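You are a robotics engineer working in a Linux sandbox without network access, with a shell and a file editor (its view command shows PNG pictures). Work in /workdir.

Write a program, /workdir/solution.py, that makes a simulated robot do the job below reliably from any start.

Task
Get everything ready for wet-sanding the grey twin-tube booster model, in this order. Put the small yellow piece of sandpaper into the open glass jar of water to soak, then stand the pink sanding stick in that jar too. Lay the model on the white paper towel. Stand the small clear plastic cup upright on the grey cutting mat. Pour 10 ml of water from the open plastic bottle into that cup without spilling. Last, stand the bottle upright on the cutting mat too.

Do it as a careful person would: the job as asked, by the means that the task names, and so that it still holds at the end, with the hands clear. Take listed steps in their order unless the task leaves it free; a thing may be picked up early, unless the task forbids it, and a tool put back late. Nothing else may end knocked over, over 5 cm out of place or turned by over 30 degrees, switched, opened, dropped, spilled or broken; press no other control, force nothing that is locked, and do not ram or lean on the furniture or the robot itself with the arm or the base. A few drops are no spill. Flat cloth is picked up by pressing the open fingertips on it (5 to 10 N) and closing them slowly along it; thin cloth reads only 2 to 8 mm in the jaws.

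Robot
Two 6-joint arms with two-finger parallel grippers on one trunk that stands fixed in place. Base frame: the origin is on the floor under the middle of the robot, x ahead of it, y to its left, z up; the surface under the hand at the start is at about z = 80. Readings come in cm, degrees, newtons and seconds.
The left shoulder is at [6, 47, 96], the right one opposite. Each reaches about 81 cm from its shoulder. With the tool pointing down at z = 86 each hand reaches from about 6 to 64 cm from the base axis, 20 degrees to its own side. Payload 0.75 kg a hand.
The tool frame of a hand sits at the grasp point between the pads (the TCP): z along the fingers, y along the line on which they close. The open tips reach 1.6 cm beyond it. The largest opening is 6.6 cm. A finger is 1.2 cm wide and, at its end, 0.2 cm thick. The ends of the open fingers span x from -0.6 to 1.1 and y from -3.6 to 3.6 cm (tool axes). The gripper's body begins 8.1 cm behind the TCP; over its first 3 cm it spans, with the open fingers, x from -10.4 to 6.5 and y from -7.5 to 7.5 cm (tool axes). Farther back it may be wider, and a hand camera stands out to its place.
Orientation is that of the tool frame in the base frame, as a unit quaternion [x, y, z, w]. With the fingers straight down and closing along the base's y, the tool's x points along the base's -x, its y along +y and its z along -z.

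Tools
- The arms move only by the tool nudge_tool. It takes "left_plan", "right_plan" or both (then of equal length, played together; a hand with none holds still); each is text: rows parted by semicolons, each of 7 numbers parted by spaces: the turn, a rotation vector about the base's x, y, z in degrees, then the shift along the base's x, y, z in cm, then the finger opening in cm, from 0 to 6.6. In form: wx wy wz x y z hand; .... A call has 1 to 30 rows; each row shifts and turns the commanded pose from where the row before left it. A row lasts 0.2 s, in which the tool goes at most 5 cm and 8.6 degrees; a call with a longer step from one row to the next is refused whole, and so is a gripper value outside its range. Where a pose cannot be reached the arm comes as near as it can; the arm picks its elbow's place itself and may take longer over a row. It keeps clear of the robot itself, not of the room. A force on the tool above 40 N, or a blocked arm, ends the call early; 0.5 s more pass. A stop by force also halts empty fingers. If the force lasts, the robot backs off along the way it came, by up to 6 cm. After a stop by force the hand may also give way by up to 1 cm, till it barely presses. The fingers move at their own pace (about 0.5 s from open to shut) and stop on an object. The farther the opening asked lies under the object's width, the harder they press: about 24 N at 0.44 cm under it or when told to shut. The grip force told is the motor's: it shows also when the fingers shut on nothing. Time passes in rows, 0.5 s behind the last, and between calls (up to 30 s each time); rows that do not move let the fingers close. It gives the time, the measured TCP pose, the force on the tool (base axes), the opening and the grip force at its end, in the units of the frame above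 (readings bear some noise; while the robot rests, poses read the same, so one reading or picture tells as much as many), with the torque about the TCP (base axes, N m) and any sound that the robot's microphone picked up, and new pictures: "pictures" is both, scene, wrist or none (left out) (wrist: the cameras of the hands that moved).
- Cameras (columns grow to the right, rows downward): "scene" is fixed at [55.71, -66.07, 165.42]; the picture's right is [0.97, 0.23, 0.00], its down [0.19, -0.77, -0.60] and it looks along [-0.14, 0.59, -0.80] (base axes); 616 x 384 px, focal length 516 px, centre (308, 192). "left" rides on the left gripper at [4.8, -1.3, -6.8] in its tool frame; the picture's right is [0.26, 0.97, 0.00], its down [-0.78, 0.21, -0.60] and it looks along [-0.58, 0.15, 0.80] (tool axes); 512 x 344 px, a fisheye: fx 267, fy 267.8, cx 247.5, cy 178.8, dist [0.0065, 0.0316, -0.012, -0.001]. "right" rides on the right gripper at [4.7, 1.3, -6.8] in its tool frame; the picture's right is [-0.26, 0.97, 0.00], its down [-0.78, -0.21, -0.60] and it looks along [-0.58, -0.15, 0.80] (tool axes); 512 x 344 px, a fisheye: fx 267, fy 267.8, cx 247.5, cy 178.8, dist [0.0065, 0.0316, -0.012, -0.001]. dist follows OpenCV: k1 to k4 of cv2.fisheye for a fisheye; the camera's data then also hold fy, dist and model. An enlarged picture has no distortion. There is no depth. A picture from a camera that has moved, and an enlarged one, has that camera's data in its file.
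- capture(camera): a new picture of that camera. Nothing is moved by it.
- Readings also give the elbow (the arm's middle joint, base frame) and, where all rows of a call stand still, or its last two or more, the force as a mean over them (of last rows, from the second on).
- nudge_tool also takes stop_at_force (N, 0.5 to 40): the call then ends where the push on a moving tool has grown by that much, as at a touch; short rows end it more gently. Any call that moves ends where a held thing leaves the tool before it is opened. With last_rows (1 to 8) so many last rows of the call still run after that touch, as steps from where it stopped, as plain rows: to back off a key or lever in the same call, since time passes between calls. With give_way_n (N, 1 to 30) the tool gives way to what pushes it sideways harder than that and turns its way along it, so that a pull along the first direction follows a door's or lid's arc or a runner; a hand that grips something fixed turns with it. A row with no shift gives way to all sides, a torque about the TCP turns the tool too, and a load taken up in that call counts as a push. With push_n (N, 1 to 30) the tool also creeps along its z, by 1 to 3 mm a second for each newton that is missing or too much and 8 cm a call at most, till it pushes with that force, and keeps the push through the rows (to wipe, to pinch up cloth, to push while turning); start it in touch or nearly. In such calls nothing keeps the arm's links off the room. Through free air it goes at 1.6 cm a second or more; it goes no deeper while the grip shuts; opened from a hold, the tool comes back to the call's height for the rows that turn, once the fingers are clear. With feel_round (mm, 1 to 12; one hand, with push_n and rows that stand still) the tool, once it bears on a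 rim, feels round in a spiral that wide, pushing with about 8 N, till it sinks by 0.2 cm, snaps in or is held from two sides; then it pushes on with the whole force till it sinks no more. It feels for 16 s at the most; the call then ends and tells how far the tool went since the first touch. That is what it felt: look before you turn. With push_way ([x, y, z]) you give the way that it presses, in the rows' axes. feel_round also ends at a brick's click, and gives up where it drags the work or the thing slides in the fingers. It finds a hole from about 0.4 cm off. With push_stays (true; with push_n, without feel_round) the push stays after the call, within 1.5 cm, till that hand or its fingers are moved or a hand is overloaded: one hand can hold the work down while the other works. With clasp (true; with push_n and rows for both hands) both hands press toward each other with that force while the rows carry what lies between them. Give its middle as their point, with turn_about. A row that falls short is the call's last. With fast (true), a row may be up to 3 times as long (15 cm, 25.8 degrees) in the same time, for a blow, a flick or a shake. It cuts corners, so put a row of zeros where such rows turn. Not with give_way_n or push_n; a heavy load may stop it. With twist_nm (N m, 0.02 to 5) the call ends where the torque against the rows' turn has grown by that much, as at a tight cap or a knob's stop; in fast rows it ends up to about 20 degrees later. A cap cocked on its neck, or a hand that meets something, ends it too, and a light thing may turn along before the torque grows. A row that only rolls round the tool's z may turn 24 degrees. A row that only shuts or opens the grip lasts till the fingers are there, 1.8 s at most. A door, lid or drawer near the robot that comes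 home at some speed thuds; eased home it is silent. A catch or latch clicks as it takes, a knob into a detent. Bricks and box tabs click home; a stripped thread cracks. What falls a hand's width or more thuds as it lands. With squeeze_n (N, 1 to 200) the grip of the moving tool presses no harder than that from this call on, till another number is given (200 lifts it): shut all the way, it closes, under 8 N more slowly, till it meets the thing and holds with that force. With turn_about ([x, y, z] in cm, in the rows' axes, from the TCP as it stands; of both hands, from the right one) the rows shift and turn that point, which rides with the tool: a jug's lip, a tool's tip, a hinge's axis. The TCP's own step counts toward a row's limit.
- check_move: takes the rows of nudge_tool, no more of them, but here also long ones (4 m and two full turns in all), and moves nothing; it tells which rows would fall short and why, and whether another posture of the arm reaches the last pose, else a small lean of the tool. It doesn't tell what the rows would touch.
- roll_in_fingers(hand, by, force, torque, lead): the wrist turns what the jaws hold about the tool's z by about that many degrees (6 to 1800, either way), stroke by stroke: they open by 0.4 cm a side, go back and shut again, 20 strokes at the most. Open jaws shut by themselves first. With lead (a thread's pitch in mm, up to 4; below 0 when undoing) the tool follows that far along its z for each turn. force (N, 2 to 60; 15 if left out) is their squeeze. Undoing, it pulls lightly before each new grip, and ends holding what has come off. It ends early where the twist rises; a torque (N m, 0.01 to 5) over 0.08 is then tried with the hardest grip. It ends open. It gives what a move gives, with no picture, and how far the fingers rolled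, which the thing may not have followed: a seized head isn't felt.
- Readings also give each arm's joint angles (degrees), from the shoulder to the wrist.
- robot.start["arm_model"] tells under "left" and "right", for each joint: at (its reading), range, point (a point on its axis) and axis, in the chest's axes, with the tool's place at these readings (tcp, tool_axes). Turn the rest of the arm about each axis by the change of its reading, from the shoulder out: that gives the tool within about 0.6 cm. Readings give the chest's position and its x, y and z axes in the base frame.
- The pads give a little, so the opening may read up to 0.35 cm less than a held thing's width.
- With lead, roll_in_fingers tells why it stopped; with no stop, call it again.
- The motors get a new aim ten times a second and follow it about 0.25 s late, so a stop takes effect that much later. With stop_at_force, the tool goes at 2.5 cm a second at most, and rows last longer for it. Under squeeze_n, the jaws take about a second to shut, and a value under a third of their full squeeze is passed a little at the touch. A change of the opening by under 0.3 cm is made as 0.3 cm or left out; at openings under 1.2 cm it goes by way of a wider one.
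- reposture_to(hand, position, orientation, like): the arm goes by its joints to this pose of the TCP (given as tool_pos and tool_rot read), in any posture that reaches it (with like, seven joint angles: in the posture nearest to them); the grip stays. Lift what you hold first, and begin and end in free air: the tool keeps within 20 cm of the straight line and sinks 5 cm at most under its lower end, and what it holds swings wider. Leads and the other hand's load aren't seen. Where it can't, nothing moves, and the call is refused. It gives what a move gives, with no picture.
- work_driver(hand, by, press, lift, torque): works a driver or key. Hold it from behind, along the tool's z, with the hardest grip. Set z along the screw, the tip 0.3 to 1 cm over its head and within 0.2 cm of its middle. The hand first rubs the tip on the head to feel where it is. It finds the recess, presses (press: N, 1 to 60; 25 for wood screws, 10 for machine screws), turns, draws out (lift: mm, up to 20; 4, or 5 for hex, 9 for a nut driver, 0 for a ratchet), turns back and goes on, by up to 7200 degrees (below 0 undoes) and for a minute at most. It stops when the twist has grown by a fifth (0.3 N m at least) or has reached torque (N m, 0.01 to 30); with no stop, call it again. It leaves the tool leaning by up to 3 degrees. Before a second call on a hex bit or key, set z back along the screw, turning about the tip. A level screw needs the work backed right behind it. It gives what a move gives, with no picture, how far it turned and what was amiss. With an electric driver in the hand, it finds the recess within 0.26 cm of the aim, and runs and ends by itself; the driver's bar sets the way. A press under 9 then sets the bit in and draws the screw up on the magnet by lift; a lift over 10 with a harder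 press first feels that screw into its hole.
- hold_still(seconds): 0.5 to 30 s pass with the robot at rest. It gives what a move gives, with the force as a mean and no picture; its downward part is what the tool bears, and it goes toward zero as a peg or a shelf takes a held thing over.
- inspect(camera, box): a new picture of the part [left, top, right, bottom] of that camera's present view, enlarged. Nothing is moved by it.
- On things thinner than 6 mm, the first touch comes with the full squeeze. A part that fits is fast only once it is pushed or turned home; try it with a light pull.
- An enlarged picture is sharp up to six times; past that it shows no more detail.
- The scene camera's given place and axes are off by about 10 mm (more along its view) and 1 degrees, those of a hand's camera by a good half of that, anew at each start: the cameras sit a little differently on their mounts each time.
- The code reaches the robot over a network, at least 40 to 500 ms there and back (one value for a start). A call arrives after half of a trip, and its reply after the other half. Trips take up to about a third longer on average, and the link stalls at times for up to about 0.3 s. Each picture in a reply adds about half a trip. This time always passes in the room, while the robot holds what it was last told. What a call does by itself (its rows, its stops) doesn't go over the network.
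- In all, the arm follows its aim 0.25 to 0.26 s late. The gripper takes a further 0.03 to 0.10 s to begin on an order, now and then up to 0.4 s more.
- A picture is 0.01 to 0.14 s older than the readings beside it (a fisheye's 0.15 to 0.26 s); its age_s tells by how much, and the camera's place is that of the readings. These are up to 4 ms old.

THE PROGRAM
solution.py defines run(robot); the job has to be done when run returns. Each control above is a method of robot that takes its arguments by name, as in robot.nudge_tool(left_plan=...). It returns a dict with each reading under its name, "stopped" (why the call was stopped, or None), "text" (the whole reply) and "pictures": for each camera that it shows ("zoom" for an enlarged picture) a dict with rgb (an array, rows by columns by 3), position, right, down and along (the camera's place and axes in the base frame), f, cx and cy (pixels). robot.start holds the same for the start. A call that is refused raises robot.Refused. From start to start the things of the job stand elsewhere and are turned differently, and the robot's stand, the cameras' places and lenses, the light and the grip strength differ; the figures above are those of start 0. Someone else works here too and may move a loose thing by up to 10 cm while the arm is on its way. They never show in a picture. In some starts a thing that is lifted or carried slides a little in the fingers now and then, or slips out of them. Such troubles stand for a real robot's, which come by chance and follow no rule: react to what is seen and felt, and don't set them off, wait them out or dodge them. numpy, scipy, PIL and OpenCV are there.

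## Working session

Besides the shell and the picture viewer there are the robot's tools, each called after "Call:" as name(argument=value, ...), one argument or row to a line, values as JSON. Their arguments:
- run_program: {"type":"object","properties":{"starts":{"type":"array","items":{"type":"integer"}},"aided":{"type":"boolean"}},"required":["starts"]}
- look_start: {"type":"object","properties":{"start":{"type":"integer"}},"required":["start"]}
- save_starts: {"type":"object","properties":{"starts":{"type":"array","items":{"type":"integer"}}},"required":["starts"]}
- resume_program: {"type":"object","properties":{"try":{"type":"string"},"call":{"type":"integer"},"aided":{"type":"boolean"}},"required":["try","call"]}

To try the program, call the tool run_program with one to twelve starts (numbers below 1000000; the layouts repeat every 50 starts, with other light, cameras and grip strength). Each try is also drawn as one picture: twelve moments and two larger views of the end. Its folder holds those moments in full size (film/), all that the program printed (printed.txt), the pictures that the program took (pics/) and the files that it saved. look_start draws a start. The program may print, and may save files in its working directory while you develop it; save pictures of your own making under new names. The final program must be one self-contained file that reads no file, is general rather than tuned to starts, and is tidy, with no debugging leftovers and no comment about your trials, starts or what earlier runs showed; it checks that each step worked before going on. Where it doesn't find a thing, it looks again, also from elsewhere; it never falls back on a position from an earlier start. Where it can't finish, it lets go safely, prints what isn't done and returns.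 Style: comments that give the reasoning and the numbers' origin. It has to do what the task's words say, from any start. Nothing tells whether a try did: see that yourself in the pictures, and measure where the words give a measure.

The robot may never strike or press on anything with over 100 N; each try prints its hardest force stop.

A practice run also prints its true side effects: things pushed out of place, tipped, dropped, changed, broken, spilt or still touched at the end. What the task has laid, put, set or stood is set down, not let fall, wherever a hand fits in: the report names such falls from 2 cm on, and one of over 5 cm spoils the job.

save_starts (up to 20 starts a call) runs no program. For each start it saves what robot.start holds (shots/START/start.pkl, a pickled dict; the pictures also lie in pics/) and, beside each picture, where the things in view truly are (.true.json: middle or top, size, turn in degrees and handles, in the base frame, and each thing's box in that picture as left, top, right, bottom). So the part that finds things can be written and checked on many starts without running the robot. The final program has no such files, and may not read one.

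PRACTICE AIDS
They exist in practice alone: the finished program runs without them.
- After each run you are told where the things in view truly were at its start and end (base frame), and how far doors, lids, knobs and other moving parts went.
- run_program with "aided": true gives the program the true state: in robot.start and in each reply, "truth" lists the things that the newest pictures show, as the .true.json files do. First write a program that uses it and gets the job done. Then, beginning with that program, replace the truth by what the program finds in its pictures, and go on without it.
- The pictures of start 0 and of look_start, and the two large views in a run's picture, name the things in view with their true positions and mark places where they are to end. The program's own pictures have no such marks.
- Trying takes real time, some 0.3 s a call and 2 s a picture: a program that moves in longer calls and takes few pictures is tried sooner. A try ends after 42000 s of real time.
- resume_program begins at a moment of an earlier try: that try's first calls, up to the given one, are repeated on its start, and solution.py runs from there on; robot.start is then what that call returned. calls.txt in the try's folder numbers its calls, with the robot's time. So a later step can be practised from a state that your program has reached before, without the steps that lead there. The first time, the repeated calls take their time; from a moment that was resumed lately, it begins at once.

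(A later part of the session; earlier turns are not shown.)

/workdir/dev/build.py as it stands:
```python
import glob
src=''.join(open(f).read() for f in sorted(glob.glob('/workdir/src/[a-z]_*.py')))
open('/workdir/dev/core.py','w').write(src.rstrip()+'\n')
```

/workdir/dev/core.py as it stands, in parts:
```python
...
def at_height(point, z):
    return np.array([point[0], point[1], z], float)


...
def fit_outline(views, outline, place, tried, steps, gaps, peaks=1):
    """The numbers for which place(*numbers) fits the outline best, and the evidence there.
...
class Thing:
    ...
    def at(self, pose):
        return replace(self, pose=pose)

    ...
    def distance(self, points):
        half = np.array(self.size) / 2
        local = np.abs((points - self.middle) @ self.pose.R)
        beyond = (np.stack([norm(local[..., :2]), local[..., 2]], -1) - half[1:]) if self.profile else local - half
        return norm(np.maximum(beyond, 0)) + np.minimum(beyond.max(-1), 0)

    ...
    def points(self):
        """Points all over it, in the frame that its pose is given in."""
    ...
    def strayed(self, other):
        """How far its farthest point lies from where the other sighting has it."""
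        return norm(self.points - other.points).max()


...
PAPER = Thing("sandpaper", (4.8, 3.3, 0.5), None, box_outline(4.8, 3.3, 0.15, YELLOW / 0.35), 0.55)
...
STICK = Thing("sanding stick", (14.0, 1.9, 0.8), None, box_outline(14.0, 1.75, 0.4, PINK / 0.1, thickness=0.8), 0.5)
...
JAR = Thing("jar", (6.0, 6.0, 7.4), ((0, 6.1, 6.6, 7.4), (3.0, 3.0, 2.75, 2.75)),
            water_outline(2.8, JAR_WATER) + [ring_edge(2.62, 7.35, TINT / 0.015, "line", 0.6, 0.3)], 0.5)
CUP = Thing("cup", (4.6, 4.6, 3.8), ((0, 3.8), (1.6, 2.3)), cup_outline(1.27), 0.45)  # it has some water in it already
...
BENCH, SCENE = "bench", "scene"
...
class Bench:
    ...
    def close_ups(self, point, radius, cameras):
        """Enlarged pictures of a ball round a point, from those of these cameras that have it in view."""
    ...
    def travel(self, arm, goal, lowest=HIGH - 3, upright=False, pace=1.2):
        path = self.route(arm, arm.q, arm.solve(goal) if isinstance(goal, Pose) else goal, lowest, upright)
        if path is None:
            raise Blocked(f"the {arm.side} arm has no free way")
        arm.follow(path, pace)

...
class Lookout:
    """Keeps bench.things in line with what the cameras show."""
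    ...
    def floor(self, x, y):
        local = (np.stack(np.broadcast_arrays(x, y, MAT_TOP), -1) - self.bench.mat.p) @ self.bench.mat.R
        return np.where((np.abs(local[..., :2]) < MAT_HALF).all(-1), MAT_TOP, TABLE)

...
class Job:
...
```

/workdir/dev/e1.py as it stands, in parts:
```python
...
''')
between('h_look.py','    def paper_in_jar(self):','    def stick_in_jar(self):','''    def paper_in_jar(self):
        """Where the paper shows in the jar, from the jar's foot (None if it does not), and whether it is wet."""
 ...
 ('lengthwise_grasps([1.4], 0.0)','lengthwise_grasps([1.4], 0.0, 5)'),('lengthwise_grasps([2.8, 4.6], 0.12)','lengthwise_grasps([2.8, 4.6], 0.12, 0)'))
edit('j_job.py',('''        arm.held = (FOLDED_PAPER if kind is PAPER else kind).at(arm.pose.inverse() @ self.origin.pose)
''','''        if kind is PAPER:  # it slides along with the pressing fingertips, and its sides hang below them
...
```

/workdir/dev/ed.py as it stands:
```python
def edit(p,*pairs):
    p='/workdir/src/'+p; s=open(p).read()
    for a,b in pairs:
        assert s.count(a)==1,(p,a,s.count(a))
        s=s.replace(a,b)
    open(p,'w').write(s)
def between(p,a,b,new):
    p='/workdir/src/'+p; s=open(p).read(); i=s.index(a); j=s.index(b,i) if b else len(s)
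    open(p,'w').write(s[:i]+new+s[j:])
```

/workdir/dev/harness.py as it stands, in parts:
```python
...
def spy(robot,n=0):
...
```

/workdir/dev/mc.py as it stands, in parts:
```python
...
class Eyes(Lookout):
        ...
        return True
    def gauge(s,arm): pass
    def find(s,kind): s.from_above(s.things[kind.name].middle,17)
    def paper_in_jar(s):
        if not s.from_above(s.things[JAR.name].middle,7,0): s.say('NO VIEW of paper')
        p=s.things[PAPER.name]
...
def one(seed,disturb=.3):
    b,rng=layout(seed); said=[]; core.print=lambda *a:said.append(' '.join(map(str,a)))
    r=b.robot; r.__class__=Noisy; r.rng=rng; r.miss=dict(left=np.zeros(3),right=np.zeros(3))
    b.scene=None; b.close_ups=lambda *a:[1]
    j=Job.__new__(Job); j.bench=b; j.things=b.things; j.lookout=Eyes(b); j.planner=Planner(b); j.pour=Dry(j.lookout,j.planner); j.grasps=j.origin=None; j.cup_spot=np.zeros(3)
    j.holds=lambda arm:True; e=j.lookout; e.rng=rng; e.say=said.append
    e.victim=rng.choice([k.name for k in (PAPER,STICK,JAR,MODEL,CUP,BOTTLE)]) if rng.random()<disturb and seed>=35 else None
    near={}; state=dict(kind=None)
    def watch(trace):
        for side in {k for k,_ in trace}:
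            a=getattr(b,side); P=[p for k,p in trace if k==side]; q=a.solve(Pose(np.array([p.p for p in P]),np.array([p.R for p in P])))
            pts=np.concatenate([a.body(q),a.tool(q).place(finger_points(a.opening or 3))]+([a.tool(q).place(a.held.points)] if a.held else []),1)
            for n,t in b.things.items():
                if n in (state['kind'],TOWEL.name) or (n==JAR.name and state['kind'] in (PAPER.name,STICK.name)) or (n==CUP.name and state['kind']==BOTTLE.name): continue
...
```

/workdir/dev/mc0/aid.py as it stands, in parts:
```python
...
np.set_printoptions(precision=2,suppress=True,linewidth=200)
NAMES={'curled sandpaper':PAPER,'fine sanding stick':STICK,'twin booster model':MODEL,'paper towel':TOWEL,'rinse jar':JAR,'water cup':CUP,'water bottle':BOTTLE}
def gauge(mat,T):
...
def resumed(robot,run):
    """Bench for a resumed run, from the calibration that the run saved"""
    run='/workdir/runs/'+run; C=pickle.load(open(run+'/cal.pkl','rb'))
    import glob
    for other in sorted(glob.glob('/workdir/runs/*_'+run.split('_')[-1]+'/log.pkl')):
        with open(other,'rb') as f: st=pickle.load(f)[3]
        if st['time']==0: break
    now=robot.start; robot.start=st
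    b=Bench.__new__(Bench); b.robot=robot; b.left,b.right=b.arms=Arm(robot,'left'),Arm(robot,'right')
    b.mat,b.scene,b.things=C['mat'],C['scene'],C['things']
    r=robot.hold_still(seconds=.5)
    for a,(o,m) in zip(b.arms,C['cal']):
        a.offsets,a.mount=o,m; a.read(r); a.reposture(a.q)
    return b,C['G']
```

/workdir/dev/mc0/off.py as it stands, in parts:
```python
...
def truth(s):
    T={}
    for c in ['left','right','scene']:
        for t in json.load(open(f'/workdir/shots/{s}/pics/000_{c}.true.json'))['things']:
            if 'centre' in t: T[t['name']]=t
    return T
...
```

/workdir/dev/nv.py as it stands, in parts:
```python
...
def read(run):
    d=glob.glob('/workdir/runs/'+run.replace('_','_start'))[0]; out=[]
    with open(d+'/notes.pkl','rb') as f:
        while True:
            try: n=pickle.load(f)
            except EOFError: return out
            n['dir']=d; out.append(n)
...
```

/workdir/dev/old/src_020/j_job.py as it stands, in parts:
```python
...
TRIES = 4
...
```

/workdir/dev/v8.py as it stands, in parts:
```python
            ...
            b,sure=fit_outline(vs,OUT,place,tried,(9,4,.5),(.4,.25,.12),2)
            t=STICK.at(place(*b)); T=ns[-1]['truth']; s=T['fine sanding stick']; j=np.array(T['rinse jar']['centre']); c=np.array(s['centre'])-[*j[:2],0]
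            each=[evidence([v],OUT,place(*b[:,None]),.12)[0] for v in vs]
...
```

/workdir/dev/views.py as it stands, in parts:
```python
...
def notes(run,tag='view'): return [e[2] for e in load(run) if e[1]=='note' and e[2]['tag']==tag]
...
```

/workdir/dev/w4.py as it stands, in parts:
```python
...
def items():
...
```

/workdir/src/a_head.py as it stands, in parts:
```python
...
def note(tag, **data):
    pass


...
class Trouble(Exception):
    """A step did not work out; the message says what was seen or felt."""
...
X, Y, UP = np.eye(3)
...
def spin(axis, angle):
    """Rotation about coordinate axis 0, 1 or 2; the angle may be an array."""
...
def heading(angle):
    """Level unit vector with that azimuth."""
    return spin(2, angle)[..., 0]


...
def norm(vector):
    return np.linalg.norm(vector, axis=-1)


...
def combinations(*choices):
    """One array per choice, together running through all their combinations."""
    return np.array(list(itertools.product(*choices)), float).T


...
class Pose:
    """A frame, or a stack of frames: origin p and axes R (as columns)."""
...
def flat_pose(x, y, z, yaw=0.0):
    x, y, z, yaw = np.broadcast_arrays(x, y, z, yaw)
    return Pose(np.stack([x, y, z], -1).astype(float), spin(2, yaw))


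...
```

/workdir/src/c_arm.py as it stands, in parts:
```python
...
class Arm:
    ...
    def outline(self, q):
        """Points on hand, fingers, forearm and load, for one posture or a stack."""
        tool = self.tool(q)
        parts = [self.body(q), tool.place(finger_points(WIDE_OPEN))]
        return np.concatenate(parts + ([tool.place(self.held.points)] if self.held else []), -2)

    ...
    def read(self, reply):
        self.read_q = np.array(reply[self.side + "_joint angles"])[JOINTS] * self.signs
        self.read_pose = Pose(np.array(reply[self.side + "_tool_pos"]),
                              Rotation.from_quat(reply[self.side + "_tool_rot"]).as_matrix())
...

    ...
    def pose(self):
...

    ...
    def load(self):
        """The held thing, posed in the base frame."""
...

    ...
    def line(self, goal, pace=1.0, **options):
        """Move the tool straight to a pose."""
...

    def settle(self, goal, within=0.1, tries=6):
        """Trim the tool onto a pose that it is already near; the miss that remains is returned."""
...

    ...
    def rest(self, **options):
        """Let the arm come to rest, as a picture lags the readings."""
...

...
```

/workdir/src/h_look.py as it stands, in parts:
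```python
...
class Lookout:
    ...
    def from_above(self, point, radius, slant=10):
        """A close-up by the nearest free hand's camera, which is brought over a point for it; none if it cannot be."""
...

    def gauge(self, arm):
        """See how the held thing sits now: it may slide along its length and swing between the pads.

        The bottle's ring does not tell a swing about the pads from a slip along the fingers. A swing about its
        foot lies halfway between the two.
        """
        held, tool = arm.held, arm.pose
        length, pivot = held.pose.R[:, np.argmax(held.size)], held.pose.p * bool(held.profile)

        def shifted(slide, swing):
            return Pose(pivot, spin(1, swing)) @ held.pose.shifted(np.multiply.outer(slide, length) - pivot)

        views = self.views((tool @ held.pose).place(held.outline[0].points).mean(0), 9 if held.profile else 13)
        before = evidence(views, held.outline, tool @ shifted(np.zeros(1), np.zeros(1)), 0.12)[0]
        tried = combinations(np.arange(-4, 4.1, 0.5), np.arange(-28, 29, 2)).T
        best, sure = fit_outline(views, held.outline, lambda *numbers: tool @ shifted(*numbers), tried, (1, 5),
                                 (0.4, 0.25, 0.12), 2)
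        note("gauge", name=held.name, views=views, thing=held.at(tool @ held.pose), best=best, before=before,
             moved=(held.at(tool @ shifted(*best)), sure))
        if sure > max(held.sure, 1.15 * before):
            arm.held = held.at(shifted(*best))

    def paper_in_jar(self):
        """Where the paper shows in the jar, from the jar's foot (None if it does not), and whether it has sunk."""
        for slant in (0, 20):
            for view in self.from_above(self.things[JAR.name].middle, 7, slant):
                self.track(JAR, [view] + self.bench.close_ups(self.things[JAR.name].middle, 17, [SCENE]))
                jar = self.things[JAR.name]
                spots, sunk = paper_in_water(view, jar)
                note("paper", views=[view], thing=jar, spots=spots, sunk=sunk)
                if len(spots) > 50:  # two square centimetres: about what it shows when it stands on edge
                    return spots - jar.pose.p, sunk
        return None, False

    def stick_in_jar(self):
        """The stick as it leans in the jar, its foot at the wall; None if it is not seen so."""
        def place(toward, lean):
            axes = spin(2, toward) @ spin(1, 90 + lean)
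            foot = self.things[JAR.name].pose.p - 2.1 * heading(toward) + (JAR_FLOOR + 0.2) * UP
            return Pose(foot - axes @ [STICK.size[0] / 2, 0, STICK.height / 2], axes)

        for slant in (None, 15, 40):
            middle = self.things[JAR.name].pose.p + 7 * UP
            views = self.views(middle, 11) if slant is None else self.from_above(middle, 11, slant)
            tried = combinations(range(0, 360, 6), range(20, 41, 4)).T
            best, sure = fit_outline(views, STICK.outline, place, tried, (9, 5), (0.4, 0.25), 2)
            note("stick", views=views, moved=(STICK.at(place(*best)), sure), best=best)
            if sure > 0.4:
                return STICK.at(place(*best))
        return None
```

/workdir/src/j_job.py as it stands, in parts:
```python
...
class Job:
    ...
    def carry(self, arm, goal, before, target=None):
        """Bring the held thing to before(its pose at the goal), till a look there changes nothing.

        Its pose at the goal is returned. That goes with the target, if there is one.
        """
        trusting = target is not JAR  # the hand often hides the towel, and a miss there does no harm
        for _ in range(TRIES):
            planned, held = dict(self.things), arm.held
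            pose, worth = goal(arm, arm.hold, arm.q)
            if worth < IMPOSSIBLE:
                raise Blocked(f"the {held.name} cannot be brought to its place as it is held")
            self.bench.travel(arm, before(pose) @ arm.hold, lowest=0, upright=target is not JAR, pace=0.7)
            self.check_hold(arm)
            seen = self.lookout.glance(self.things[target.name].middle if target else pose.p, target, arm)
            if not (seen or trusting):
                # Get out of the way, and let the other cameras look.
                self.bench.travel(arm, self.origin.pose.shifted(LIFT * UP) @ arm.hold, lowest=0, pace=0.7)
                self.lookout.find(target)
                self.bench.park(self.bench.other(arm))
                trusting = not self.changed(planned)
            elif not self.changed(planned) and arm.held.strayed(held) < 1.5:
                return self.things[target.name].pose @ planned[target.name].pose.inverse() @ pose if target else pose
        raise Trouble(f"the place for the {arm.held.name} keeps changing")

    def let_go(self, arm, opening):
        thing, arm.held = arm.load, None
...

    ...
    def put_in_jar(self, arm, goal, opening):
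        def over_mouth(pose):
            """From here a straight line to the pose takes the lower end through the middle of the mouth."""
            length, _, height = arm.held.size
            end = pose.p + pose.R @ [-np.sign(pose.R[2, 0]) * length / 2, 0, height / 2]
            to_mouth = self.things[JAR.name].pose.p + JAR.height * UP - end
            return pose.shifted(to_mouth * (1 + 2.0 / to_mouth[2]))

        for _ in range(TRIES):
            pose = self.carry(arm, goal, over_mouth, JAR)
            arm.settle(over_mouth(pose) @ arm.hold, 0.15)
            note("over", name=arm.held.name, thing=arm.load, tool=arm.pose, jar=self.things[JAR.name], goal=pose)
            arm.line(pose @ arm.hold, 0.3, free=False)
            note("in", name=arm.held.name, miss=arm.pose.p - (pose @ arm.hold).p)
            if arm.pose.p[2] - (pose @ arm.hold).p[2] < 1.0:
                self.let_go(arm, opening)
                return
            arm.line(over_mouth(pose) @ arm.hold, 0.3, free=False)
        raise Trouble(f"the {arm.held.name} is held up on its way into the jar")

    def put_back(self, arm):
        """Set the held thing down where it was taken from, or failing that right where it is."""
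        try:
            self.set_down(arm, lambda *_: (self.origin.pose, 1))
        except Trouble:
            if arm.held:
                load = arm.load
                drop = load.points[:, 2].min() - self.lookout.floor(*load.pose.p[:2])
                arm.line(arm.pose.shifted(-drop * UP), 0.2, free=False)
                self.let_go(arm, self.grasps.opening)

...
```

```bash
cd /workdir/dev; export OMP_NUM_THREADS=1 OPENBLAS_NUM_THREADS=1; python3 - <<'E'
from ed import edit, between
between('h_look.py','    def gauge(','    def paper_in_jar(','''    def gauge(self, arm):
        """See how the held thing sits now: it may slide along its length and swing between the pads.

        The bottle's ring does not tell a swing about the pads from a slip along the fingers. A swing about its
        foot lies halfway between the two. The stick's sides fit many poses about as well, so its hold is only
        given up for one that fits far better.
        """
        held, tool = arm.held, arm.pose
        length, pivot = held.pose.R[:, np.argmax(held.size)], held.pose.p * bool(held.profile)

        def shifted(slide, swing):
            return Pose(pivot, spin(1, swing)) @ held.pose.shifted(np.multiply.outer(slide, length) - pivot)

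        views = self.views((tool @ held.pose).place(held.outline[0].points).mean(0), 9 if held.profile else 13)
        fit = partial(fit_outline, views, held.outline, lambda *numbers: tool @ shifted(*numbers), steps=(1, 5))
        stayed, for_stayed = fit((0, 0), gaps=(0.12, 0.12))
        moved, for_moved = fit(combinations(np.arange(-7, 7.1, 0.5), np.arange(-28, 29, 2)).T,
                               gaps=(0.4, 0.25, 0.12), peaks=2)
        note("gauge", name=held.name, views=views, thing=held.at(tool @ held.pose), best=moved, near=stayed,
             stayed=(held.at(tool @ shifted(*stayed)), for_stayed), moved=(held.at(tool @ shifted(*moved)), for_moved))
        if for_moved > max(held.sure, 1.2 * for_stayed):
            print(f"the {held.name} has moved in the fingers")
            arm.held = held.at(shifted(*moved))
        elif held.profile and for_stayed > held.sure:
            arm.held = held.at(shifted(*stayed))

''')
s=open('../src/h_look.py').read()
s=s[:s.index('    def stick_in_jar(')]+'''    def stick_in_jar(self):
        """The stick as it leans on the jar's rim; None if it is not seen so. Only a look from above can tell.

        Its foot slips to the far wall, about 4 cm across. On the floor it then leans by 30 degrees, on the paper by
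        up to 40.
        """
        jar = self.things[JAR.name]

        def place(toward, lean, across):
            lean = np.clip(lean, 24, 42)
            inside, axes = np.clip(across, 3.3, 4.2) / np.sin(np.radians(lean)), spin(2, toward) @ spin(1, 90 + lean)
            rim = Pose(jar.pose.p + 2.35 * heading(toward) + jar.height * UP, axes)
            return rim @ flat_pose(inside - STICK.size[0] / 2, 0, -STICK.height)

        for slant in (10, 25):
            middle = jar.pose.p + jar.height * UP
            views = self.from_above(middle, 11, slant) + self.bench.close_ups(middle, 11, [SCENE])
            tried = combinations(range(0, 360, 6), range(30, 43, 4), (3.5, 4)).T
            best, sure = fit_outline(views, STICK.outline, place, tried, (9, 4, 0.5), (0.4, 0.25, 0.12), 2)
            note("stick", views=views, moved=(STICK.at(place(*best[:, None])[0]), sure), best=best)
            if sure > 0.9 * STICK.sure:
                return STICK.at(place(*best))
        return None


'''
open('../src/h_look.py','w').write(s)
edit('j_job.py',('''            if arm.pose.p[2] - (pose @ arm.hold).p[2] < 1.0:
                self.let_go(arm, opening)
                return
            arm.line(over_mouth(pose) @ arm.hold, 0.3, free=False)
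        raise Trouble(f"the {arm.held.name} is held up on its way into the jar")
''','''            if arm.pose.p[2] - (pose @ arm.hold).p[2] < 1.0:
                self.let_go(arm, opening)
                return
            arm.line(over_mouth(pose) @ arm.hold, 0.3, free=False)
        raise Trouble(f"the {arm.held.name} is held up on its way into the jar")
'''))
E
python3 audit.py 031,032,035,044,045 | grep -v "ins 2 $" | cut -c1-200; grep -h "# in " ../runs/04[45]_*/log.txt | awk '{print $3,$4,$(NF-1),$NF}' | sort | tr '\n' ';' | cut -c1-2500
```

```text
031_25 ['STICK [-16.2  13.9   0.4] [80.0, 80.8]', 'MODEL', 'WATER CUP[40.8, 3.7, 81.9]', 'WATER BOTTLE[43.5, 26.5, 88.1]'] ins 1 trying again, as no hand can get at the sandpaper| trying again, as no 
032_69 ['MODEL', 'WATER CUP[41.7, -13.3, 81.9]', 'WATER BOTTLE[43.4, -0.1, 88.1]'] ins 2 trying again, as the right arm was stopped: stopped in row 5 (right ha| the model is 6.1 cm from where it was t
032_70 OK ins 2 poured 10.4 ml
032_71 OK ins 2 poured 10.1 ml
032_72 ['WATER BOTTLE[41.2, 7.3, 88.1]'] ins 2 trying again, as the right arm was stopped: stopped in row 1 (right ha| trying again, as the water in the cup is not to be seen as it was| trying again, 
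032_73 OK ins 2 poured 10.2 ml
032_74 OK ins 2 poured 9.9 ml
032_75 OK ins 2 poured 9.7 ml
032_76 OK ins 2 poured 10.3 ml
032_78 OK ins 2 poured 12.2 ml
032_80 OK ins 2 poured 9.5 ml
032_81 OK ins 2 poured 10.2 ml| the bottle is 1.7 cm from where it was taken to be
032_84 OK ins 2 poured 11.3 ml
035_101 OK ins 2 poured 10.4 ml
035_102 OK ins 2 trying again, as the right arm was stopped: stopped in row 3 (right ha| the bottle is 1.3 cm from where it was taken to be| poured 10.1 ml
035_104 OK ins 2 poured 11.0 ml
035_105 OK ins 2 trying again, as the right arm was stopped: stopped in row 6 (right ha| the model is 1.8 cm from where it was taken to be| poured 9.5 ml
035_108 OK ins 2 trying again, as the cup cannot be brought to its place as it is held| poured 9.6 ml
035_113 OK ins 2 poured 9.3 ml
035_117 OK ins 2 poured 10.9 ml
035_119 OK ins 2 poured 11.0 ml
035_127 OK ins 2 poured 10.4 ml
035_129 OK ins 2 poured 9.4 ml
035_132 OK ins 2 poured 10.3 ml
035_133 OK ins 2 poured 10.1 ml
044_101 ['WATER BOTTLE[36.3, 11.8, 88.1]'] ins 2 trying again, as the water's edge in the cup does not show clearly| trying again, as the water's edge in the cup does not show clearly| trying again, a
044_102 ['STICK [-0.6 -3.1  6.9] [80.0, 93.9]'] ins 3 trying again, as the cup cannot be brought to its place as it is held| poured 13.7 ml
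044_104 OK ins 2 poured 15.5 ml
044_105 OK ins 2 poured 14.2 ml
044_108 OK ins 2 poured 14.0 ml
044_113 OK ins 2 poured 14.5 ml
044_117 OK ins 2 poured 14.7 ml
044_119 OK ins 2 poured 13.4 ml
044_127 OK ins 2 poured 13.4 ml
044_129 OK ins 2 poured 13.8 ml
044_132 OK ins 2 poured 13.9 ml
044_133 OK ins 2 poured 14.1 ml
045_151 OK ins 2 poured 10.1 ml
045_155 OK ins 2 poured 10.3 ml
045_156 OK ins 2 poured 9.7 ml
045_159 OK ins 2 poured 9.6 ml
045_161 OK ins 2 poured 9.6 ml
045_163 ['WATER BOTTLE[48.5, 14.3, 88.1]'] ins 2 poured 9.3 ml| trying again, as the bottle cannot be brought to its place as it is he| trying again, as the bottle cannot be brought to its place as it
045_164 OK ins 2 poured 9.5 ml
045_172 OK ins 2 poured 9.9 ml
045_174 OK ins 2 poured 9.7 ml
045_179 ['MODEL', 'WATER CUP[44.1, -4.6, 81.9]', 'WATER BOTTLE[41.9, 18.5, 88.1]'] ins 2 trying again, as the right arm has no free way| trying again, as the right arm has no free way| trying again, a
045_180 OK ins 2 poured 9.5 ml
045_181 OK ins 2 poured 11.1 ml
name=sanding stick -0. ];name=sanding stick -0. ];name=sanding stick -0.02 -0.08];name=sanding stick -0.02 -0.11];name=sanding stick -0.03 -0.07];name=sanding stick -0.04 -0.16];name=sanding stick -0.05 -0.03];name=sanding stick -0.06 -0.05];name=sanding stick -0.07 -0.01];name=sanding stick -0.07 0.01];name=sanding stick -0.1 ];name=sanding stick 0.01 0.02];name=sanding stick 0.01 0.03];name=sanding stick 0.01 0.07];name=sanding stick 0.01 0.22];name=sanding stick 0.04 -0.01];name=sanding stick 0.04 -0.03];name=sanding stick 0.04 0.08];name=sanding stick 0.06 -0.02];name=sanding stick 0.07 0.05];name=sanding stick 0.1 0.01];name=sanding stick 0.1 ];name=sanding stick 0.14 -0.16];name=sanding stick 0.16 0.06];name=sanding stick 0.29 1.24];name=sandpaper miss=[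 -0. ];name=sandpaper miss=[ -0.01 -0.13];name=sandpaper miss=[ -0.01 0.05];name=sandpaper miss=[ -0.06 0.01];name=sandpaper miss=[ -0.1 ];name=sandpaper miss=[ -0.1 ];name=sandpaper miss=[ -0.14 -0.05];name=sandpaper miss=[ 0.02 -0.01];name=sandpaper miss=[ 0.02 -0.14];name=sandpaper miss=[ 0.04 -0.03];name=sandpaper miss=[ 0.1 -0.05];name=sandpaper miss=[-0. 0. -0.21];name=sandpaper miss=[-0. 0.01 -0.08];name=sandpaper miss=[-0.02 0.06 -0.06];name=sandpaper miss=[-0.03 0.03 0.07];name=sandpaper miss=[-0.04 -0.12 -0.19];name=sandpaper miss=[-0.05 -0.25 -0.17];name=sandpaper miss=[-0.07 -0. ];name=sandpaper miss=[-0.09 -0.03 0.05];name=sandpaper miss=[-0.09 -0.05 -0.05];name=sandpaper miss=[-0.09 -0.11 -0.17];name=sandpaper miss=[-0.16 0.15 -0.05];name=sandpaper miss=[-0.23 -0.01 -0.32];name=sandpaper miss=[0. 0.1 0.01];
```

```bash
cd /workdir/dev; export OMP_NUM_THREADS=1 OPENBLAS_NUM_THREADS=1; python3 - <<'E'
from ed import edit, between
between('j_job.py','''        for _ in range(TRIES):
            pose = self.carry(arm, goal, over_mouth, JAR)''','    def put_back(','''        for _ in range(TRIES):
            pose = self.carry(arm, goal, over_mouth, JAR)
            held, above, inside = arm.held, over_mouth(pose) @ arm.hold, pose @ arm.hold
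            arm.settle(above, 0.15)
            note("over", name=arm.held.name, thing=arm.load, tool=arm.pose, jar=self.things[JAR.name], goal=pose)
            arm.line(inside, 0.3, free=False)
            note("in", name=arm.held.name, miss=arm.pose.p - inside.p)
            if held.name == STICK.name:  # if its foot has met the rim, it has slid up between the fingers
                arm.rest()
                self.lookout.gauge(arm)
            if arm.pose.p[2] - inside.p[2] < 0.8 and arm.held.strayed(held) < 2.5:
                self.let_go(arm, opening)
                return
            arm.line(above, 0.3, free=False)
            if held.name == STICK.name:  # only a fresh grasp makes sure how it sits
                break
        raise Trouble(f"the {arm.held.name} is held up on its way into the jar")

''')
edit('j_job.py',('''            self.bench.travel(arm, before(pose) @ arm.hold, lowest=0, upright=target is not JAR, pace=0.7)
''','''            self.bench.travel(arm, before(pose) @ arm.hold, lowest=0, pace=0.7,
                              upright=held.name not in (PAPER.name, STICK.name))
'''))
s=open('mc.py').read()
s=s.replace("    def gauge(s,arm): pass\n","""    def gauge(s,arm):
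        if s.slide and arm.held.name==STICK.name and s.things[JAR.name].distance(arm.load.points).min()<-1:
            s.slide=False; h=arm.held; arm.held=h.at(h.pose.shifted(h.pose.R[:,0]*np.sign(arm.load.pose.R[2,0])*3))
""").replace("e.rng=rng;","e.rng=rng; e.slide='slide' in sys.argv;")
open('mc.py','w').write(s)
E
python3 build.py; (timeout 570 python3 mc.py "range(0,12)" slide > a.txt 2>&1 & timeout 570 python3 mc.py "range(12,24)" slide > b.txt 2>&1; wait); cat a.txt b.txt | cut -c1-250
```

```text
0 ok 11s [ 67. -15.] sl mr cl bl  ! the sanding stick is held up on its way into the jar 
1 ok 12s [ 67. -20.] sr mr cr br  ! the sanding stick is held up on its way into the jar 
2 ok 12s [ 67. -15.] sr mr cr br  ! the sanding stick is held up on its way into the jar 
3 ok 15s [ 67. -15.] sr mr cl bl  ! the sanding stick is held up on its way into the jar 
4 ok 11s [ 67. -20.] sr mr cr bl  ! the sanding stick is held up on its way into the jar 
5 ok 12s [ 67. -15.] sr mr cl bl  ! the sanding stick is held up on its way into the jar 
6 ok 11s [ 67. -20.] sr mr cl bl  ! the sanding stick is held up on its way into the jar 
7 ok 11s [ 67. -20.] sl mr cr br  ! the sanding stick is held up on its way into the jar 
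8 ok 12s [ 67. -15.] sr mr cr bl  ! the sanding stick is held up on its way into the jar 
9 ok 14s [ 67. -15.] sr mr cl bl  ! the sanding stick is held up on its way into the jar 
10 ok 13s [ 67. -15.] sl mr cl bl  ! the sanding stick is held up on its way into the jar 
11 ok 13s [ 67. -20.] sr mr cr bl  ! the sanding stick is held up on its way into the jar 
12 ok 12s [ 67. -15.] sr mr cr bl  ! the sanding stick is held up on its way into the jar 
13 ok 7s [ 72. -20.] sr mr cr bl  ! the sanding stick is held up on its way into the jar 
14 ok 10s [ 67. -15.] sr mr cr bl  ! the sanding stick is held up on its way into the jar 
15 ok 14s [ 67. -15.] sr mr cr br  ! the sanding stick is held up on its way into the jar 
16 ok 10s [ 67. -15.] sr mr cl bl  ! the sanding stick is held up on its way into the jar 
17 ok 10s [ 67. -15.] sl mr cl bl  ! the sanding stick is held up on its way into the jar 
18 ok 12s [ 67. -15.] sr mr cl bl  ! the sanding stick is held up on its way into the jar 
19 ok 12s [ 67. -15.] sl mr cr br  ! the sanding stick is held up on its way into the jar 
20 ok 16s [ 67. -15.] sr mr cl bl  ! the sanding stick is held up on its way into the jar 
21 ok 12s [ 67. -15.] sl mr cl bl  ! the sanding stick is held up on its way into the jar 
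22 ok 13s [ 72. -20.] sr mr cr br  ! the sanding stick is held up on its way into the jar 
23 ok 11s [ 67. -20.] sr mr cl br  ! the sanding stick is held up on its way into the jar 
```

```bash
cd /workdir; grep -H "from where it was\|moved in the fingers\|not in the fingers" runs/*/printed.txt runs/*/log.txt 2>/dev/null | sed 's/runs\///; s/\/log.txt:  >>//; s/\/printed.txt://' | sort -u | cut -c1-150; ls runs | wc -l; ls runs/045_start151 | head -20
```

```text
020_start29 the paper towel is 11.0 cm from where it was taken to be
020_start29 the paper towel is 13.9 cm from where it was taken to be
020_start29the paper towel is 11.0 cm from where it was taken to be
020_start29the paper towel is 13.9 cm from where it was taken to be
021_start10 the bottle is 1.8 cm from where it was taken to be
021_start10the bottle is 1.8 cm from where it was taken to be
021_start17 trying again, as the sandpaper is not in the fingers, which read 0.00 cm
021_start17trying again, as the sandpaper is not in the fingers, which read 0.00 cm
021_start27 the bottle is 1.7 cm from where it was taken to be
021_start27the bottle is 1.7 cm from where it was taken to be
021_start29 trying again, as the cup is not in the fingers, which read 0.00 cm
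021_start29 trying again, as the cup is not in the fingers, which read 0.03 cm
021_start29trying again, as the cup is not in the fingers, which read 0.00 cm
021_start29trying again, as the cup is not in the fingers, which read 0.03 cm
021_start4 the bottle is 10.5 cm from where it was taken to be
021_start4the bottle is 10.5 cm from where it was taken to be
021_start6 the bottle is 1.2 cm from where it was taken to be
021_start6 the model is 1.6 cm from where it was taken to be
021_start6 the model is 3.6 cm from where it was taken to be
021_start6the bottle is 1.2 cm from where it was taken to be
021_start6the model is 1.6 cm from where it was taken to be
021_start6the model is 3.6 cm from where it was taken to be
023_start15 the sandpaper is 2.0 cm from where it was taken to be
023_start15 trying again, as the sandpaper is not in the fingers, which read 0.06 cm
023_start15the sandpaper is 2.0 cm from where it was taken to be
023_start15trying again, as the sandpaper is not in the fingers, which read 0.06 cm
023_start2 trying again, as the sandpaper is not in the fingers, which read 0.00 cm
023_start2 trying again, as the sandpaper is not in the fingers, which read 2.00 cm
023_start2trying again, as the sandpaper is not in the fingers, which read 0.00 cm
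023_start2trying again, as the sandpaper is not in the fingers, which read 2.00 cm
027_start19 the jar is 3.2 cm from where it was taken to be
027_start19the jar is 3.2 cm from where it was taken to be
028_start19 the jar is 3.2 cm from where it was taken to be
028_start19the jar is 3.2 cm from where it was taken to be
032_start69 the model is 6.1 cm from where it was taken to be
032_start69the model is 6.1 cm from where it was taken to be
032_start81 the bottle is 1.7 cm from where it was taken to be
032_start81the bottle is 1.7 cm from where it was taken to be
035_start102 the bottle is 1.3 cm from where it was taken to be
035_start102the bottle is 1.3 cm from where it was taken to be
035_start105 the model is 1.8 cm from where it was taken to be
035_start105the model is 1.8 cm from where it was taken to be
145
calls.txt
film
film.png
log.txt
notes.pkl
pics
printed.txt
solution.py
state_042.pkl
state_082.pkl
state_122.pkl
state_157.pkl
state_187.pkl
```

```bash
cd /workdir/dev; cat > v10.py <<'E'
from nv import *
N={'curled sandpaper':'sandpaper','fine sanding stick':'sanding stick','twin booster model':'model','water cup':'cup','water bottle':'bottle'}
for d in sorted(glob.glob('/workdir/runs/*')):
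    if not os.path.exists(d+'/notes.pkl'): continue
    run=d.split('/')[-1].replace('start','')
    try: ns=read(run)
    except Exception as e: continue
    last={}; busy=None; o=''
    for n in ns:
        if n['tag']=='at': busy=n['name']
        for k,t in n['truth'].items():
            if k in last and norm(np.array(t['centre'])-last[k])>1.0 and N.get(k)!=busy: o+=' | %s %.1f at %d (%s, last touched %s)'%(k,norm(np.array(t['centre'])-last[k]),n['call'],n['tag'],busy)
            last[k]=np.array(t['centre'])
    if o: print(run,o[:400])
E
python3 v10.py
```

```text
020_0  | curled sandpaper 1.1 at 151 (stick, last touched sanding stick) | paint jar lid 22.8 at 180 (track, last touched sanding stick) | paint jar lid 22.8 at 190 (track, last touched sanding stick)
020_11  | paint jar lid 22.8 at 179 (width, last touched model) | paint jar lid 8.6 at 184 (width, last touched model) | paint jar lid 8.6 at 196 (down, last touched model) | paint jar lid 8.6 at 201 (track, last touched model) | paint jar lid 30.9 at 243 (track, last touched cup)
020_29  | paint jar lid 8.6 at 171 (width, last touched model) | paint jar lid 8.6 at 213 (track, last touched model)
020_3  | curled sandpaper 1.0 at 148 (stick, last touched sanding stick) | paint jar lid 8.6 at 174 (at, last touched model) | paint jar lid 22.8 at 177 (width, last touched model)
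021_0  | curled sandpaper 1.2 at 140 (stick, last touched sanding stick) | paint jar lid 30.9 at 146 (track, last touched sanding stick) | paint jar lid 8.6 at 164 (width, last touched model) | paint jar lid 22.8 at 185 (survey, last touched model)
021_1  | paint jar lid 30.9 at 144 (at, last touched model) | paint jar lid 30.9 at 198 (closer, last touched model) | paint jar lid 8.6 at 201 (closer, last touched model) | paint jar lid 8.6 at 221 (closer, last touched model) | paint jar lid 30.9 at 278 (width, last touched cup)
021_10  | paint jar lid 8.6 at 134 (track, last touched sanding stick) | paint jar lid 8.6 at 151 (width, last touched model) | paint jar lid 22.8 at 185 (width, last touched cup)
021_11  | paint jar lid 30.9 at 258 (width, last touched bottle) | paint jar lid 8.6 at 263 (down, last touched bottle) | paint jar lid 8.6 at 267 (track, last touched bottle)
021_2  | paint jar lid 8.6 at 146 (track, last touched sanding stick) | paint jar lid 8.6 at 164 (width, last touched model) | paint jar lid 22.8 at 202 (width, last touched cup) | paint jar lid 22.8 at 307 (width, last touched bottle) | paint jar lid 8.6 at 314 (down, last touched bottle)
021_27  | curled sandpaper 2.9 at 154 (stick, last touched sanding stick) | paint jar lid 30.9 at 154 (stick, last touched sanding stick) | paint jar lid 30.9 at 158 (track, last touched sanding stick) | paint jar lid 8.6 at 172 (at, last touched model) | paint jar lid 22.8 at 173 (width, last touched model)
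021_29  | paint jar lid 8.6 at 150 (at, last touched model) | paint jar lid 22.8 at 153 (width, last touched model) | paint jar lid 22.8 at 182 (survey, last touched model) | paint jar lid 8.6 at 187 (track, last touched model) | paint jar lid 8.6 at 206 (at, last touched model) | paint jar lid 8.6 at 267 (closer, last touched model) | paint jar lid 30.9 at 414 (width, last touched cup)
021_4  | curled sandpaper 1.0 at 128 (stick, last touched sanding stick) | paint jar lid 8.6 at 140 (track, last touched sanding stick) | paint jar lid 30.9 at 218 (track, last touched cup)
021_5  | paint jar lid 8.6 at 151 (width, last touched model) | paint jar lid 8.6 at 154 (width, last touched model) | paint jar lid 30.9 at 233 (width, last touched bottle)
021_6  | paint jar lid 8.6 at 148 (at, last touched model) | paint jar lid 22.8 at 151 (width, last touched model) | paint jar lid 22.8 at 157 (track, last touched model) | paint jar lid 22.8 at 175 (track, last touched model)
021_8  | paint jar lid 30.9 at 262 (width, last touched bottle)
022_0  | paint jar lid 8.6 at 146 (track, last touched sanding stick) | paint jar lid 8.6 at 168 (width, last touched model) | paint jar lid 22.8 at 286 (width, last touched bottle)
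022_12  | paint jar lid 8.6 at 136 (track, last touched sanding stick) | paint jar lid 8.6 at 158 (width, last touched model) | paint jar lid 22.8 at 198 (width, last touched cup) | paint jar lid 22.8 at 305 (width, last touched bottle) | paint jar lid 8.6 at 310 (down, last touched bottle)
022_13  | paint jar lid 8.6 at 147 (width, last touched model)
022_14  | paint jar lid 15.8 at 160 (track, last touched sanding stick) | paint jar lid 8.6 at 179 (width, last touched model) | paint jar lid 22.8 at 212 (width, last touched cup)
022_15  | paint jar lid 8.6 at 153 (width, last touched model) | paint jar lid 22.8 at 188 (width, last touched cup) | paint jar lid 30.9 at 221 (width, last touched bottle) | paint jar lid 8.6 at 278 (width, last touched bottle) | paint jar lid 8.6 at 283 (down, last touched bottle)
022_16  | paint jar lid 8.6 at 152 (width, last touched model) | paint jar lid 22.8 at 262 (width, last touched bottle)
022_18  | paint jar lid 8.6 at 136 (track, last touched sanding stick) | paint jar lid 8.6 at 164 (track, last touched model) | paint jar lid 8.6 at 170 (track, last touched model) | paint jar lid 8.6 at 192 (width, last touched model) | fine sanding stick 1.2 at 195 (width, last touched model) | paint jar lid 8.6 at 195 (width, last touched model) | paint jar lid 30.9 at 230 (width, last touched cup)
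022_3  | curled sandpaper 1.0 at 127 (stick, last touched sanding stick) | paint jar lid 8.6 at 148 (width, last touched model) | paint jar lid 22.8 at 217 (width, last touched bottle)
022_7  | paint jar lid 8.6 at 157 (at, last touched model)
022_9  | paint jar lid 8.6 at 130 (track, last touched sanding stick) | paint jar lid 8.6 at 149 (at, last touched model) | paint jar lid 22.8 at 152 (width, last touched model)
023_19  | rinse jar 3.1 at 81 (in, last touched sandpaper)
023_2  | rinse jar 3.6 at 85 (in, last touched sandpaper)
023_27  | rinse jar 2.6 at 108 (in, last touched sandpaper)
031_25  | paint jar lid 30.9 at 113 (closer, last touched sandpaper) | paint jar lid 30.9 at 126 (survey, last touched sandpaper)
031_27  | paint jar lid 30.9 at 92 (width, last touched sandpaper)
031_34  | curled sandpaper 1.1 at 150 (in, last touched sanding stick)
032_69  | paint jar lid 8.6 at 155 (track, last touched model) | paint jar lid 22.8 at 161 (track, last touched model) | paint jar lid 22.8 at 167 (track, last touched model) | paint jar lid 8.6 at 188 (track, last touched model)
032_70  | paint jar lid 8.6 at 138 (track, last touched sanding stick) | paint jar lid 30.9 at 157 (width, last touched model)
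032_71  | paint jar lid 8.6 at 129 (track, last touched sanding stick) | paint jar lid 8.6 at 149 (width, last touched model) | paint jar lid 22.8 at 328 (width, last touched bottle)
032_72  | paint jar lid 8.6 at 141 (at, last touched model) | paint jar lid 22.8 at 149 (track, last touched model) | paint jar lid 22.8 at 154 (track, last touched model) | paint jar lid 22.8 at 176 (at, last touched model)
032_73  | paint jar lid 8.6 at 185 (track, last touched sanding stick) | paint jar lid 8.6 at 199 (at, last touched model) | paint jar lid 22.8 at 236 (width, last touched cup) | paint jar lid 30.9 at 269 (width, last touched bottle) | paint jar lid 8.6 at 397 (width, last touched bottle)
032_74  | paint jar lid 8.6 at 128 (track, last touched sanding stick) | paint jar lid 8.6 at 150 (width, last touched model) | paint jar lid 22.8 at 191 (width, last touched cup) | paint jar lid 30.9 at 344 (width, last touched bottle)
032_75  | paint jar lid 30.9 at 349 (width, last touched bottle)
032_76  | paint jar lid 8.6 at 141 (width, last touched model) | fine sanding stick 1.0 at 144 (width, last touched model) | paint jar lid 22.8 at 184 (track, last touched cup) | paint jar lid 22.8 at 220 (width, last touched bottle) | paint jar lid 8.6 at 373 (track, last touched bottle)
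032_78  | paint jar lid 8.6 at 124 (track, last touched sanding stick) | paint jar lid 8.6 at 129 (track, last touched sanding stick) | paint jar lid 30.9 at 185 (width, last touched cup) | paint jar lid 22.8 at 347 (width, last touched bottle) | paint jar lid 8.6 at 352 (down, last touched bottle)
032_80  | paint jar lid 30.9 at 241 (width, last touched bottle) | paint jar lid 30.9 at 377 (track, last touched bottle)
032_81  | paint jar lid 8.6 at 147 (width, last touched model)
032_84  | paint jar lid 8.6 at 161 (width, last touched model) | paint jar lid 22.8 at 211 (track, last touched cup) | paint jar lid 22.8 at 240 (width, last touched bottle)
035_101  | paint jar lid 8.6 at 138 (at, last touched model) | paint jar lid 22.8 at 141 (width, last touched model)
035_102  | paint jar lid 8.6 at 135 (track, last touched sanding stick) | paint jar lid 8.6 at 155 (width, last touched model) | paint jar lid 22.8 at 195 (width, last touched cup) | paint jar lid 30.9 at 235 (width, last touched bottle) | paint jar lid 8.6 at 252 (track, last touched bottle) | paint jar lid 8.6 at 263 (track, last touched bottle) | paint jar lid 8.6 at 281 (at, last touched bottle) | pai
035_104  | paint jar lid 30.9 at 181 (track, last touched cup)
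035_105  | paint jar lid 8.6 at 150 (at, last touched model) | paint jar lid 22.8 at 153 (width, last touched model) | paint jar lid 22.8 at 159 (track, last touched model) | paint jar lid 22.8 at 165 (track, last touched model)
035_108  | paint jar lid 8.6 at 131 (track, last touched sanding stick) | paint jar lid 8.6 at 145 (at, last touched model) | paint jar lid 22.8 at 148 (width, last touched model)
035_113  | paint jar lid 30.9 at 149 (track, last touched sanding stick) | paint jar lid 8.6 at 169 (width, last touched model)
035_117  | paint jar lid 8.6 at 133 (track, last touched sanding stick) | paint jar lid 8.6 at 149 (width, last touched model) | paint jar lid 22.8 at 352 (width, last touched bottle)
035_119  | paint jar lid 8.6 at 163 (track, last touched sanding stick) | paint jar lid 8.6 at 180 (width, last touched model) | paint jar lid 22.8 at 216 (width, last touched cup) | paint jar lid 30.9 at 248 (width, last touched bottle)
035_127  | curled sandpaper 1.0 at 123 (in, last touched sanding stick) | paint jar lid 8.6 at 152 (width, last touched model) | paint jar lid 22.8 at 195 (width, last touched cup) | paint jar lid 30.9 at 266 (width, last touched bottle) | paint jar lid 8.6 at 406 (width, last touched bottle) | paint jar lid 8.6 at 411 (down, last touched bottle)
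035_129  | paint jar lid 8.6 at 146 (width, last touched model)
035_132  | paint jar lid 8.6 at 133 (track, last touched sanding stick) | paint jar lid 8.6 at 150 (width, last touched model) | paint jar lid 22.8 at 333 (width, last touched bottle)
035_133  | paint jar lid 8.6 at 154 (width, last touched model) | paint jar lid 22.8 at 344 (width, last touched bottle)
044_101  | curled sandpaper 1.5 at 117 (in, last touched sanding stick) | paint jar lid 8.6 at 138 (at, last touched model) | paint jar lid 22.8 at 141 (width, last touched model)
044_102  | paint jar lid 8.6 at 151 (track, last touched sanding stick) | paint jar lid 8.6 at 167 (width, last touched model) | paint jar lid 22.8 at 253 (width, last touched cup)
044_104  | curled sandpaper 1.8 at 114 (in, last touched sanding stick) | paint jar lid 30.9 at 186 (track, last touched cup)
044_105  | paint jar lid 8.6 at 141 (at, last touched model) | paint jar lid 22.8 at 144 (width, last touched model)
044_108  | paint jar lid 30.9 at 285 (width, last touched bottle)
044_113  | paint jar lid 30.9 at 149 (track, last touched sanding stick) | paint jar lid 8.6 at 166 (width, last touched model)
044_117  | paint jar lid 8.6 at 133 (track, last touched sanding stick) | paint jar lid 8.6 at 149 (width, last touched model) | paint jar lid 22.8 at 249 (width, last touched bottle)
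044_119  | paint jar lid 8.6 at 163 (track, last touched sanding stick) | paint jar lid 8.6 at 179 (width, last touched model) | paint jar lid 8.6 at 248 (width, last touched bottle) | paint jar lid 8.6 at 310 (width, last touched bottle) | paint jar lid 8.6 at 315 (down, last touched bottle)
044_127  | paint jar lid 8.6 at 147 (width, last touched model) | paint jar lid 22.8 at 188 (width, last touched cup) | paint jar lid 30.9 at 227 (width, last touched bottle) | paint jar lid 8.6 at 285 (width, last touched bottle) | paint jar lid 8.6 at 294 (track, last touched bottle)
044_129  | paint jar lid 8.6 at 148 (width, last touched model)
044_132  | paint jar lid 8.6 at 138 (track, last touched sanding stick) | paint jar lid 8.6 at 160 (width, last touched model) | paint jar lid 22.8 at 298 (width, last touched bottle)
044_133  | paint jar lid 8.6 at 158 (width, last touched model) | paint jar lid 22.8 at 290 (width, last touched bottle)
045_151  | paint jar lid 8.6 at 140 (at, last touched model) | paint jar lid 22.8 at 143 (width, last touched model)
045_155  | paint jar lid 8.6 at 150 (at, last touched model) | paint jar lid 22.8 at 357 (width, last touched bottle)
045_156  | curled sandpaper 1.4 at 125 (in, last touched sanding stick) | paint jar lid 22.8 at 151 (width, last touched model) | paint jar lid 22.8 at 345 (width, last touched bottle)
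045_159  | paint jar lid 8.6 at 125 (track, last touched sanding stick) | paint jar lid 8.6 at 140 (at, last touched model) | paint jar lid 22.8 at 141 (width, last touched model)
045_161  | paint jar lid 8.6 at 143 (width, last touched model)
045_163  | paint jar lid 8.6 at 148 (width, last touched model)
045_164  | paint jar lid 8.6 at 144 (at, last touched model) | paint jar lid 22.8 at 147 (width, last touched model)
045_172  | paint jar lid 8.6 at 133 (at, last touched model) | paint jar lid 22.8 at 136 (width, last touched model) | paint jar lid 22.8 at 345 (width, last touched bottle) | paint jar lid 22.8 at 354 (track, last touched bottle)
045_174  | paint jar lid 8.6 at 135 (track, last touched sanding stick) | paint jar lid 8.6 at 151 (width, last touched model) | paint jar lid 22.8 at 186 (width, last touched cup)
045_179  | curled sandpaper 1.5 at 123 (stick, last touched sanding stick) | paint jar lid 8.6 at 145 (at, last touched model) | paint jar lid 22.8 at 155 (down, last touched model) | paint jar lid 22.8 at 166 (track, last touched model) | paint jar lid 8.6 at 170 (track, last touched model) | paint jar lid 8.6 at 188 (at, last touched model) | paint jar lid 22.8 at 198 (down, last touched model) | paint 
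045_180  | paint jar lid 8.6 at 351 (width, last touched bottle)
045_181  | paint jar lid 8.6 at 147 (width, last touched model)
```

```bash
cd /workdir/dev; cat >> harness.py <<'E'
def meddle(robot,table):
    """tests of the recovery: spoils the program's own belief about one thing, or makes it think the stick was held up"""
    import off
    T={t['name']:t for t in robot.start['truth'] if 'centre' in t}
    def gap(s):
        S=off.truth(s); return sum(norm(np.array(S[n]['centre'])-T[n]['centre']) for n in ('rinse jar','water cup','water bottle','fine sanding stick') if n in S and n in T)
    lay=min(range(35),key=gap); todo=list(table.get(lay,[])); core.print('layout',lay,'meddling',todo); rng=np.random.default_rng(lay)
    def spoil(job,name):
        t=job.things[name]
        for _ in range(500):
            p=t.pose.p+heading(rng.uniform(0,360))*rng.uniform(6,10); n=t.at(Pose(at_height(p,job.lookout.floor(*p[:2])),t.pose.R@spin(2,rng.uniform(-20,20))))
            if n.points[:,0].min()>21 and norm((p-job.bench.right.shoulder)[:2])<max(64,norm((t.pose.p-job.bench.right.shoulder)[:2])+1) and all(o.distance(n.points).min()>3 for k,o in job.things.items() if k!=name):
                job.things[name]=n; core.print('TEST: belief about',name,'shifted by',(p-t.pose.p).round(1)); return
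    take=Job.take
    def take2(job,kind,*a):
        if kind.name in todo: todo.remove(kind.name); spoil(job,kind.name)
        return take(job,kind,*a)
    Job.take=take2
    carry=Job.carry
    def carry2(job,arm,goal,before,target=None):
        if target and target.name in todo: todo.remove(target.name); spoil(job,target.name)
        return carry(job,arm,goal,before,target)
    Job.carry=carry2
    gauge=Lookout.gauge
    def gauge2(s,arm):
        gauge(s,arm)
        if 'holdup' in todo and arm.held.name==STICK.name and s.things[JAR.name].distance(arm.load.points).min()<-1:
            todo.remove('holdup'); h=arm.held; arm.held=h.at(h.pose.shifted(h.pose.R[:,0]*np.sign(arm.load.pose.R[2,0])*3)); core.print('TEST: hold spoilt')
    Lookout.gauge=gauge2
    fill=Job.fill_cup
    def fill2(job,arm):
        if 'pour' in todo:
            todo.remove('pour'); t=job.things[CUP.name]; job.things[CUP.name]=t.at(t.pose.shifted([1.5,-5,0])); core.print('TEST: belief about the cup shifted')
        return fill(job,arm)
    Job.fill_cup=fill2
E
cat > ../solution.py <<'E'
import sys; sys.path.insert(0,'/workdir/dev')
import core, harness
def run(robot):
    robot=harness.spy(robot)
    harness.meddle(robot,{8:['sandpaper','model'],12:['sanding stick','cup'],31:['jar'],26:['bottle','holdup'],22:['paper towel','pour'],34:['cup','jar'],14:['holdup','model'],28:['bottle','sandpaper'],10:['sanding stick','pour']})
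    core.run(robot)
E
python3 -c "
import harness,off
print(off.truth(3).keys())"
```

```text
dict_keys(['curled sandpaper', 'rinse jar', 'fine sanding stick', 'twin booster model', 'paper towel', 'water cup', 'water bottle', 'unpainted model wing', 'cutting mat', 'display base', 'black clamp handle', 'stirring stick', 'spring clamp'])
```

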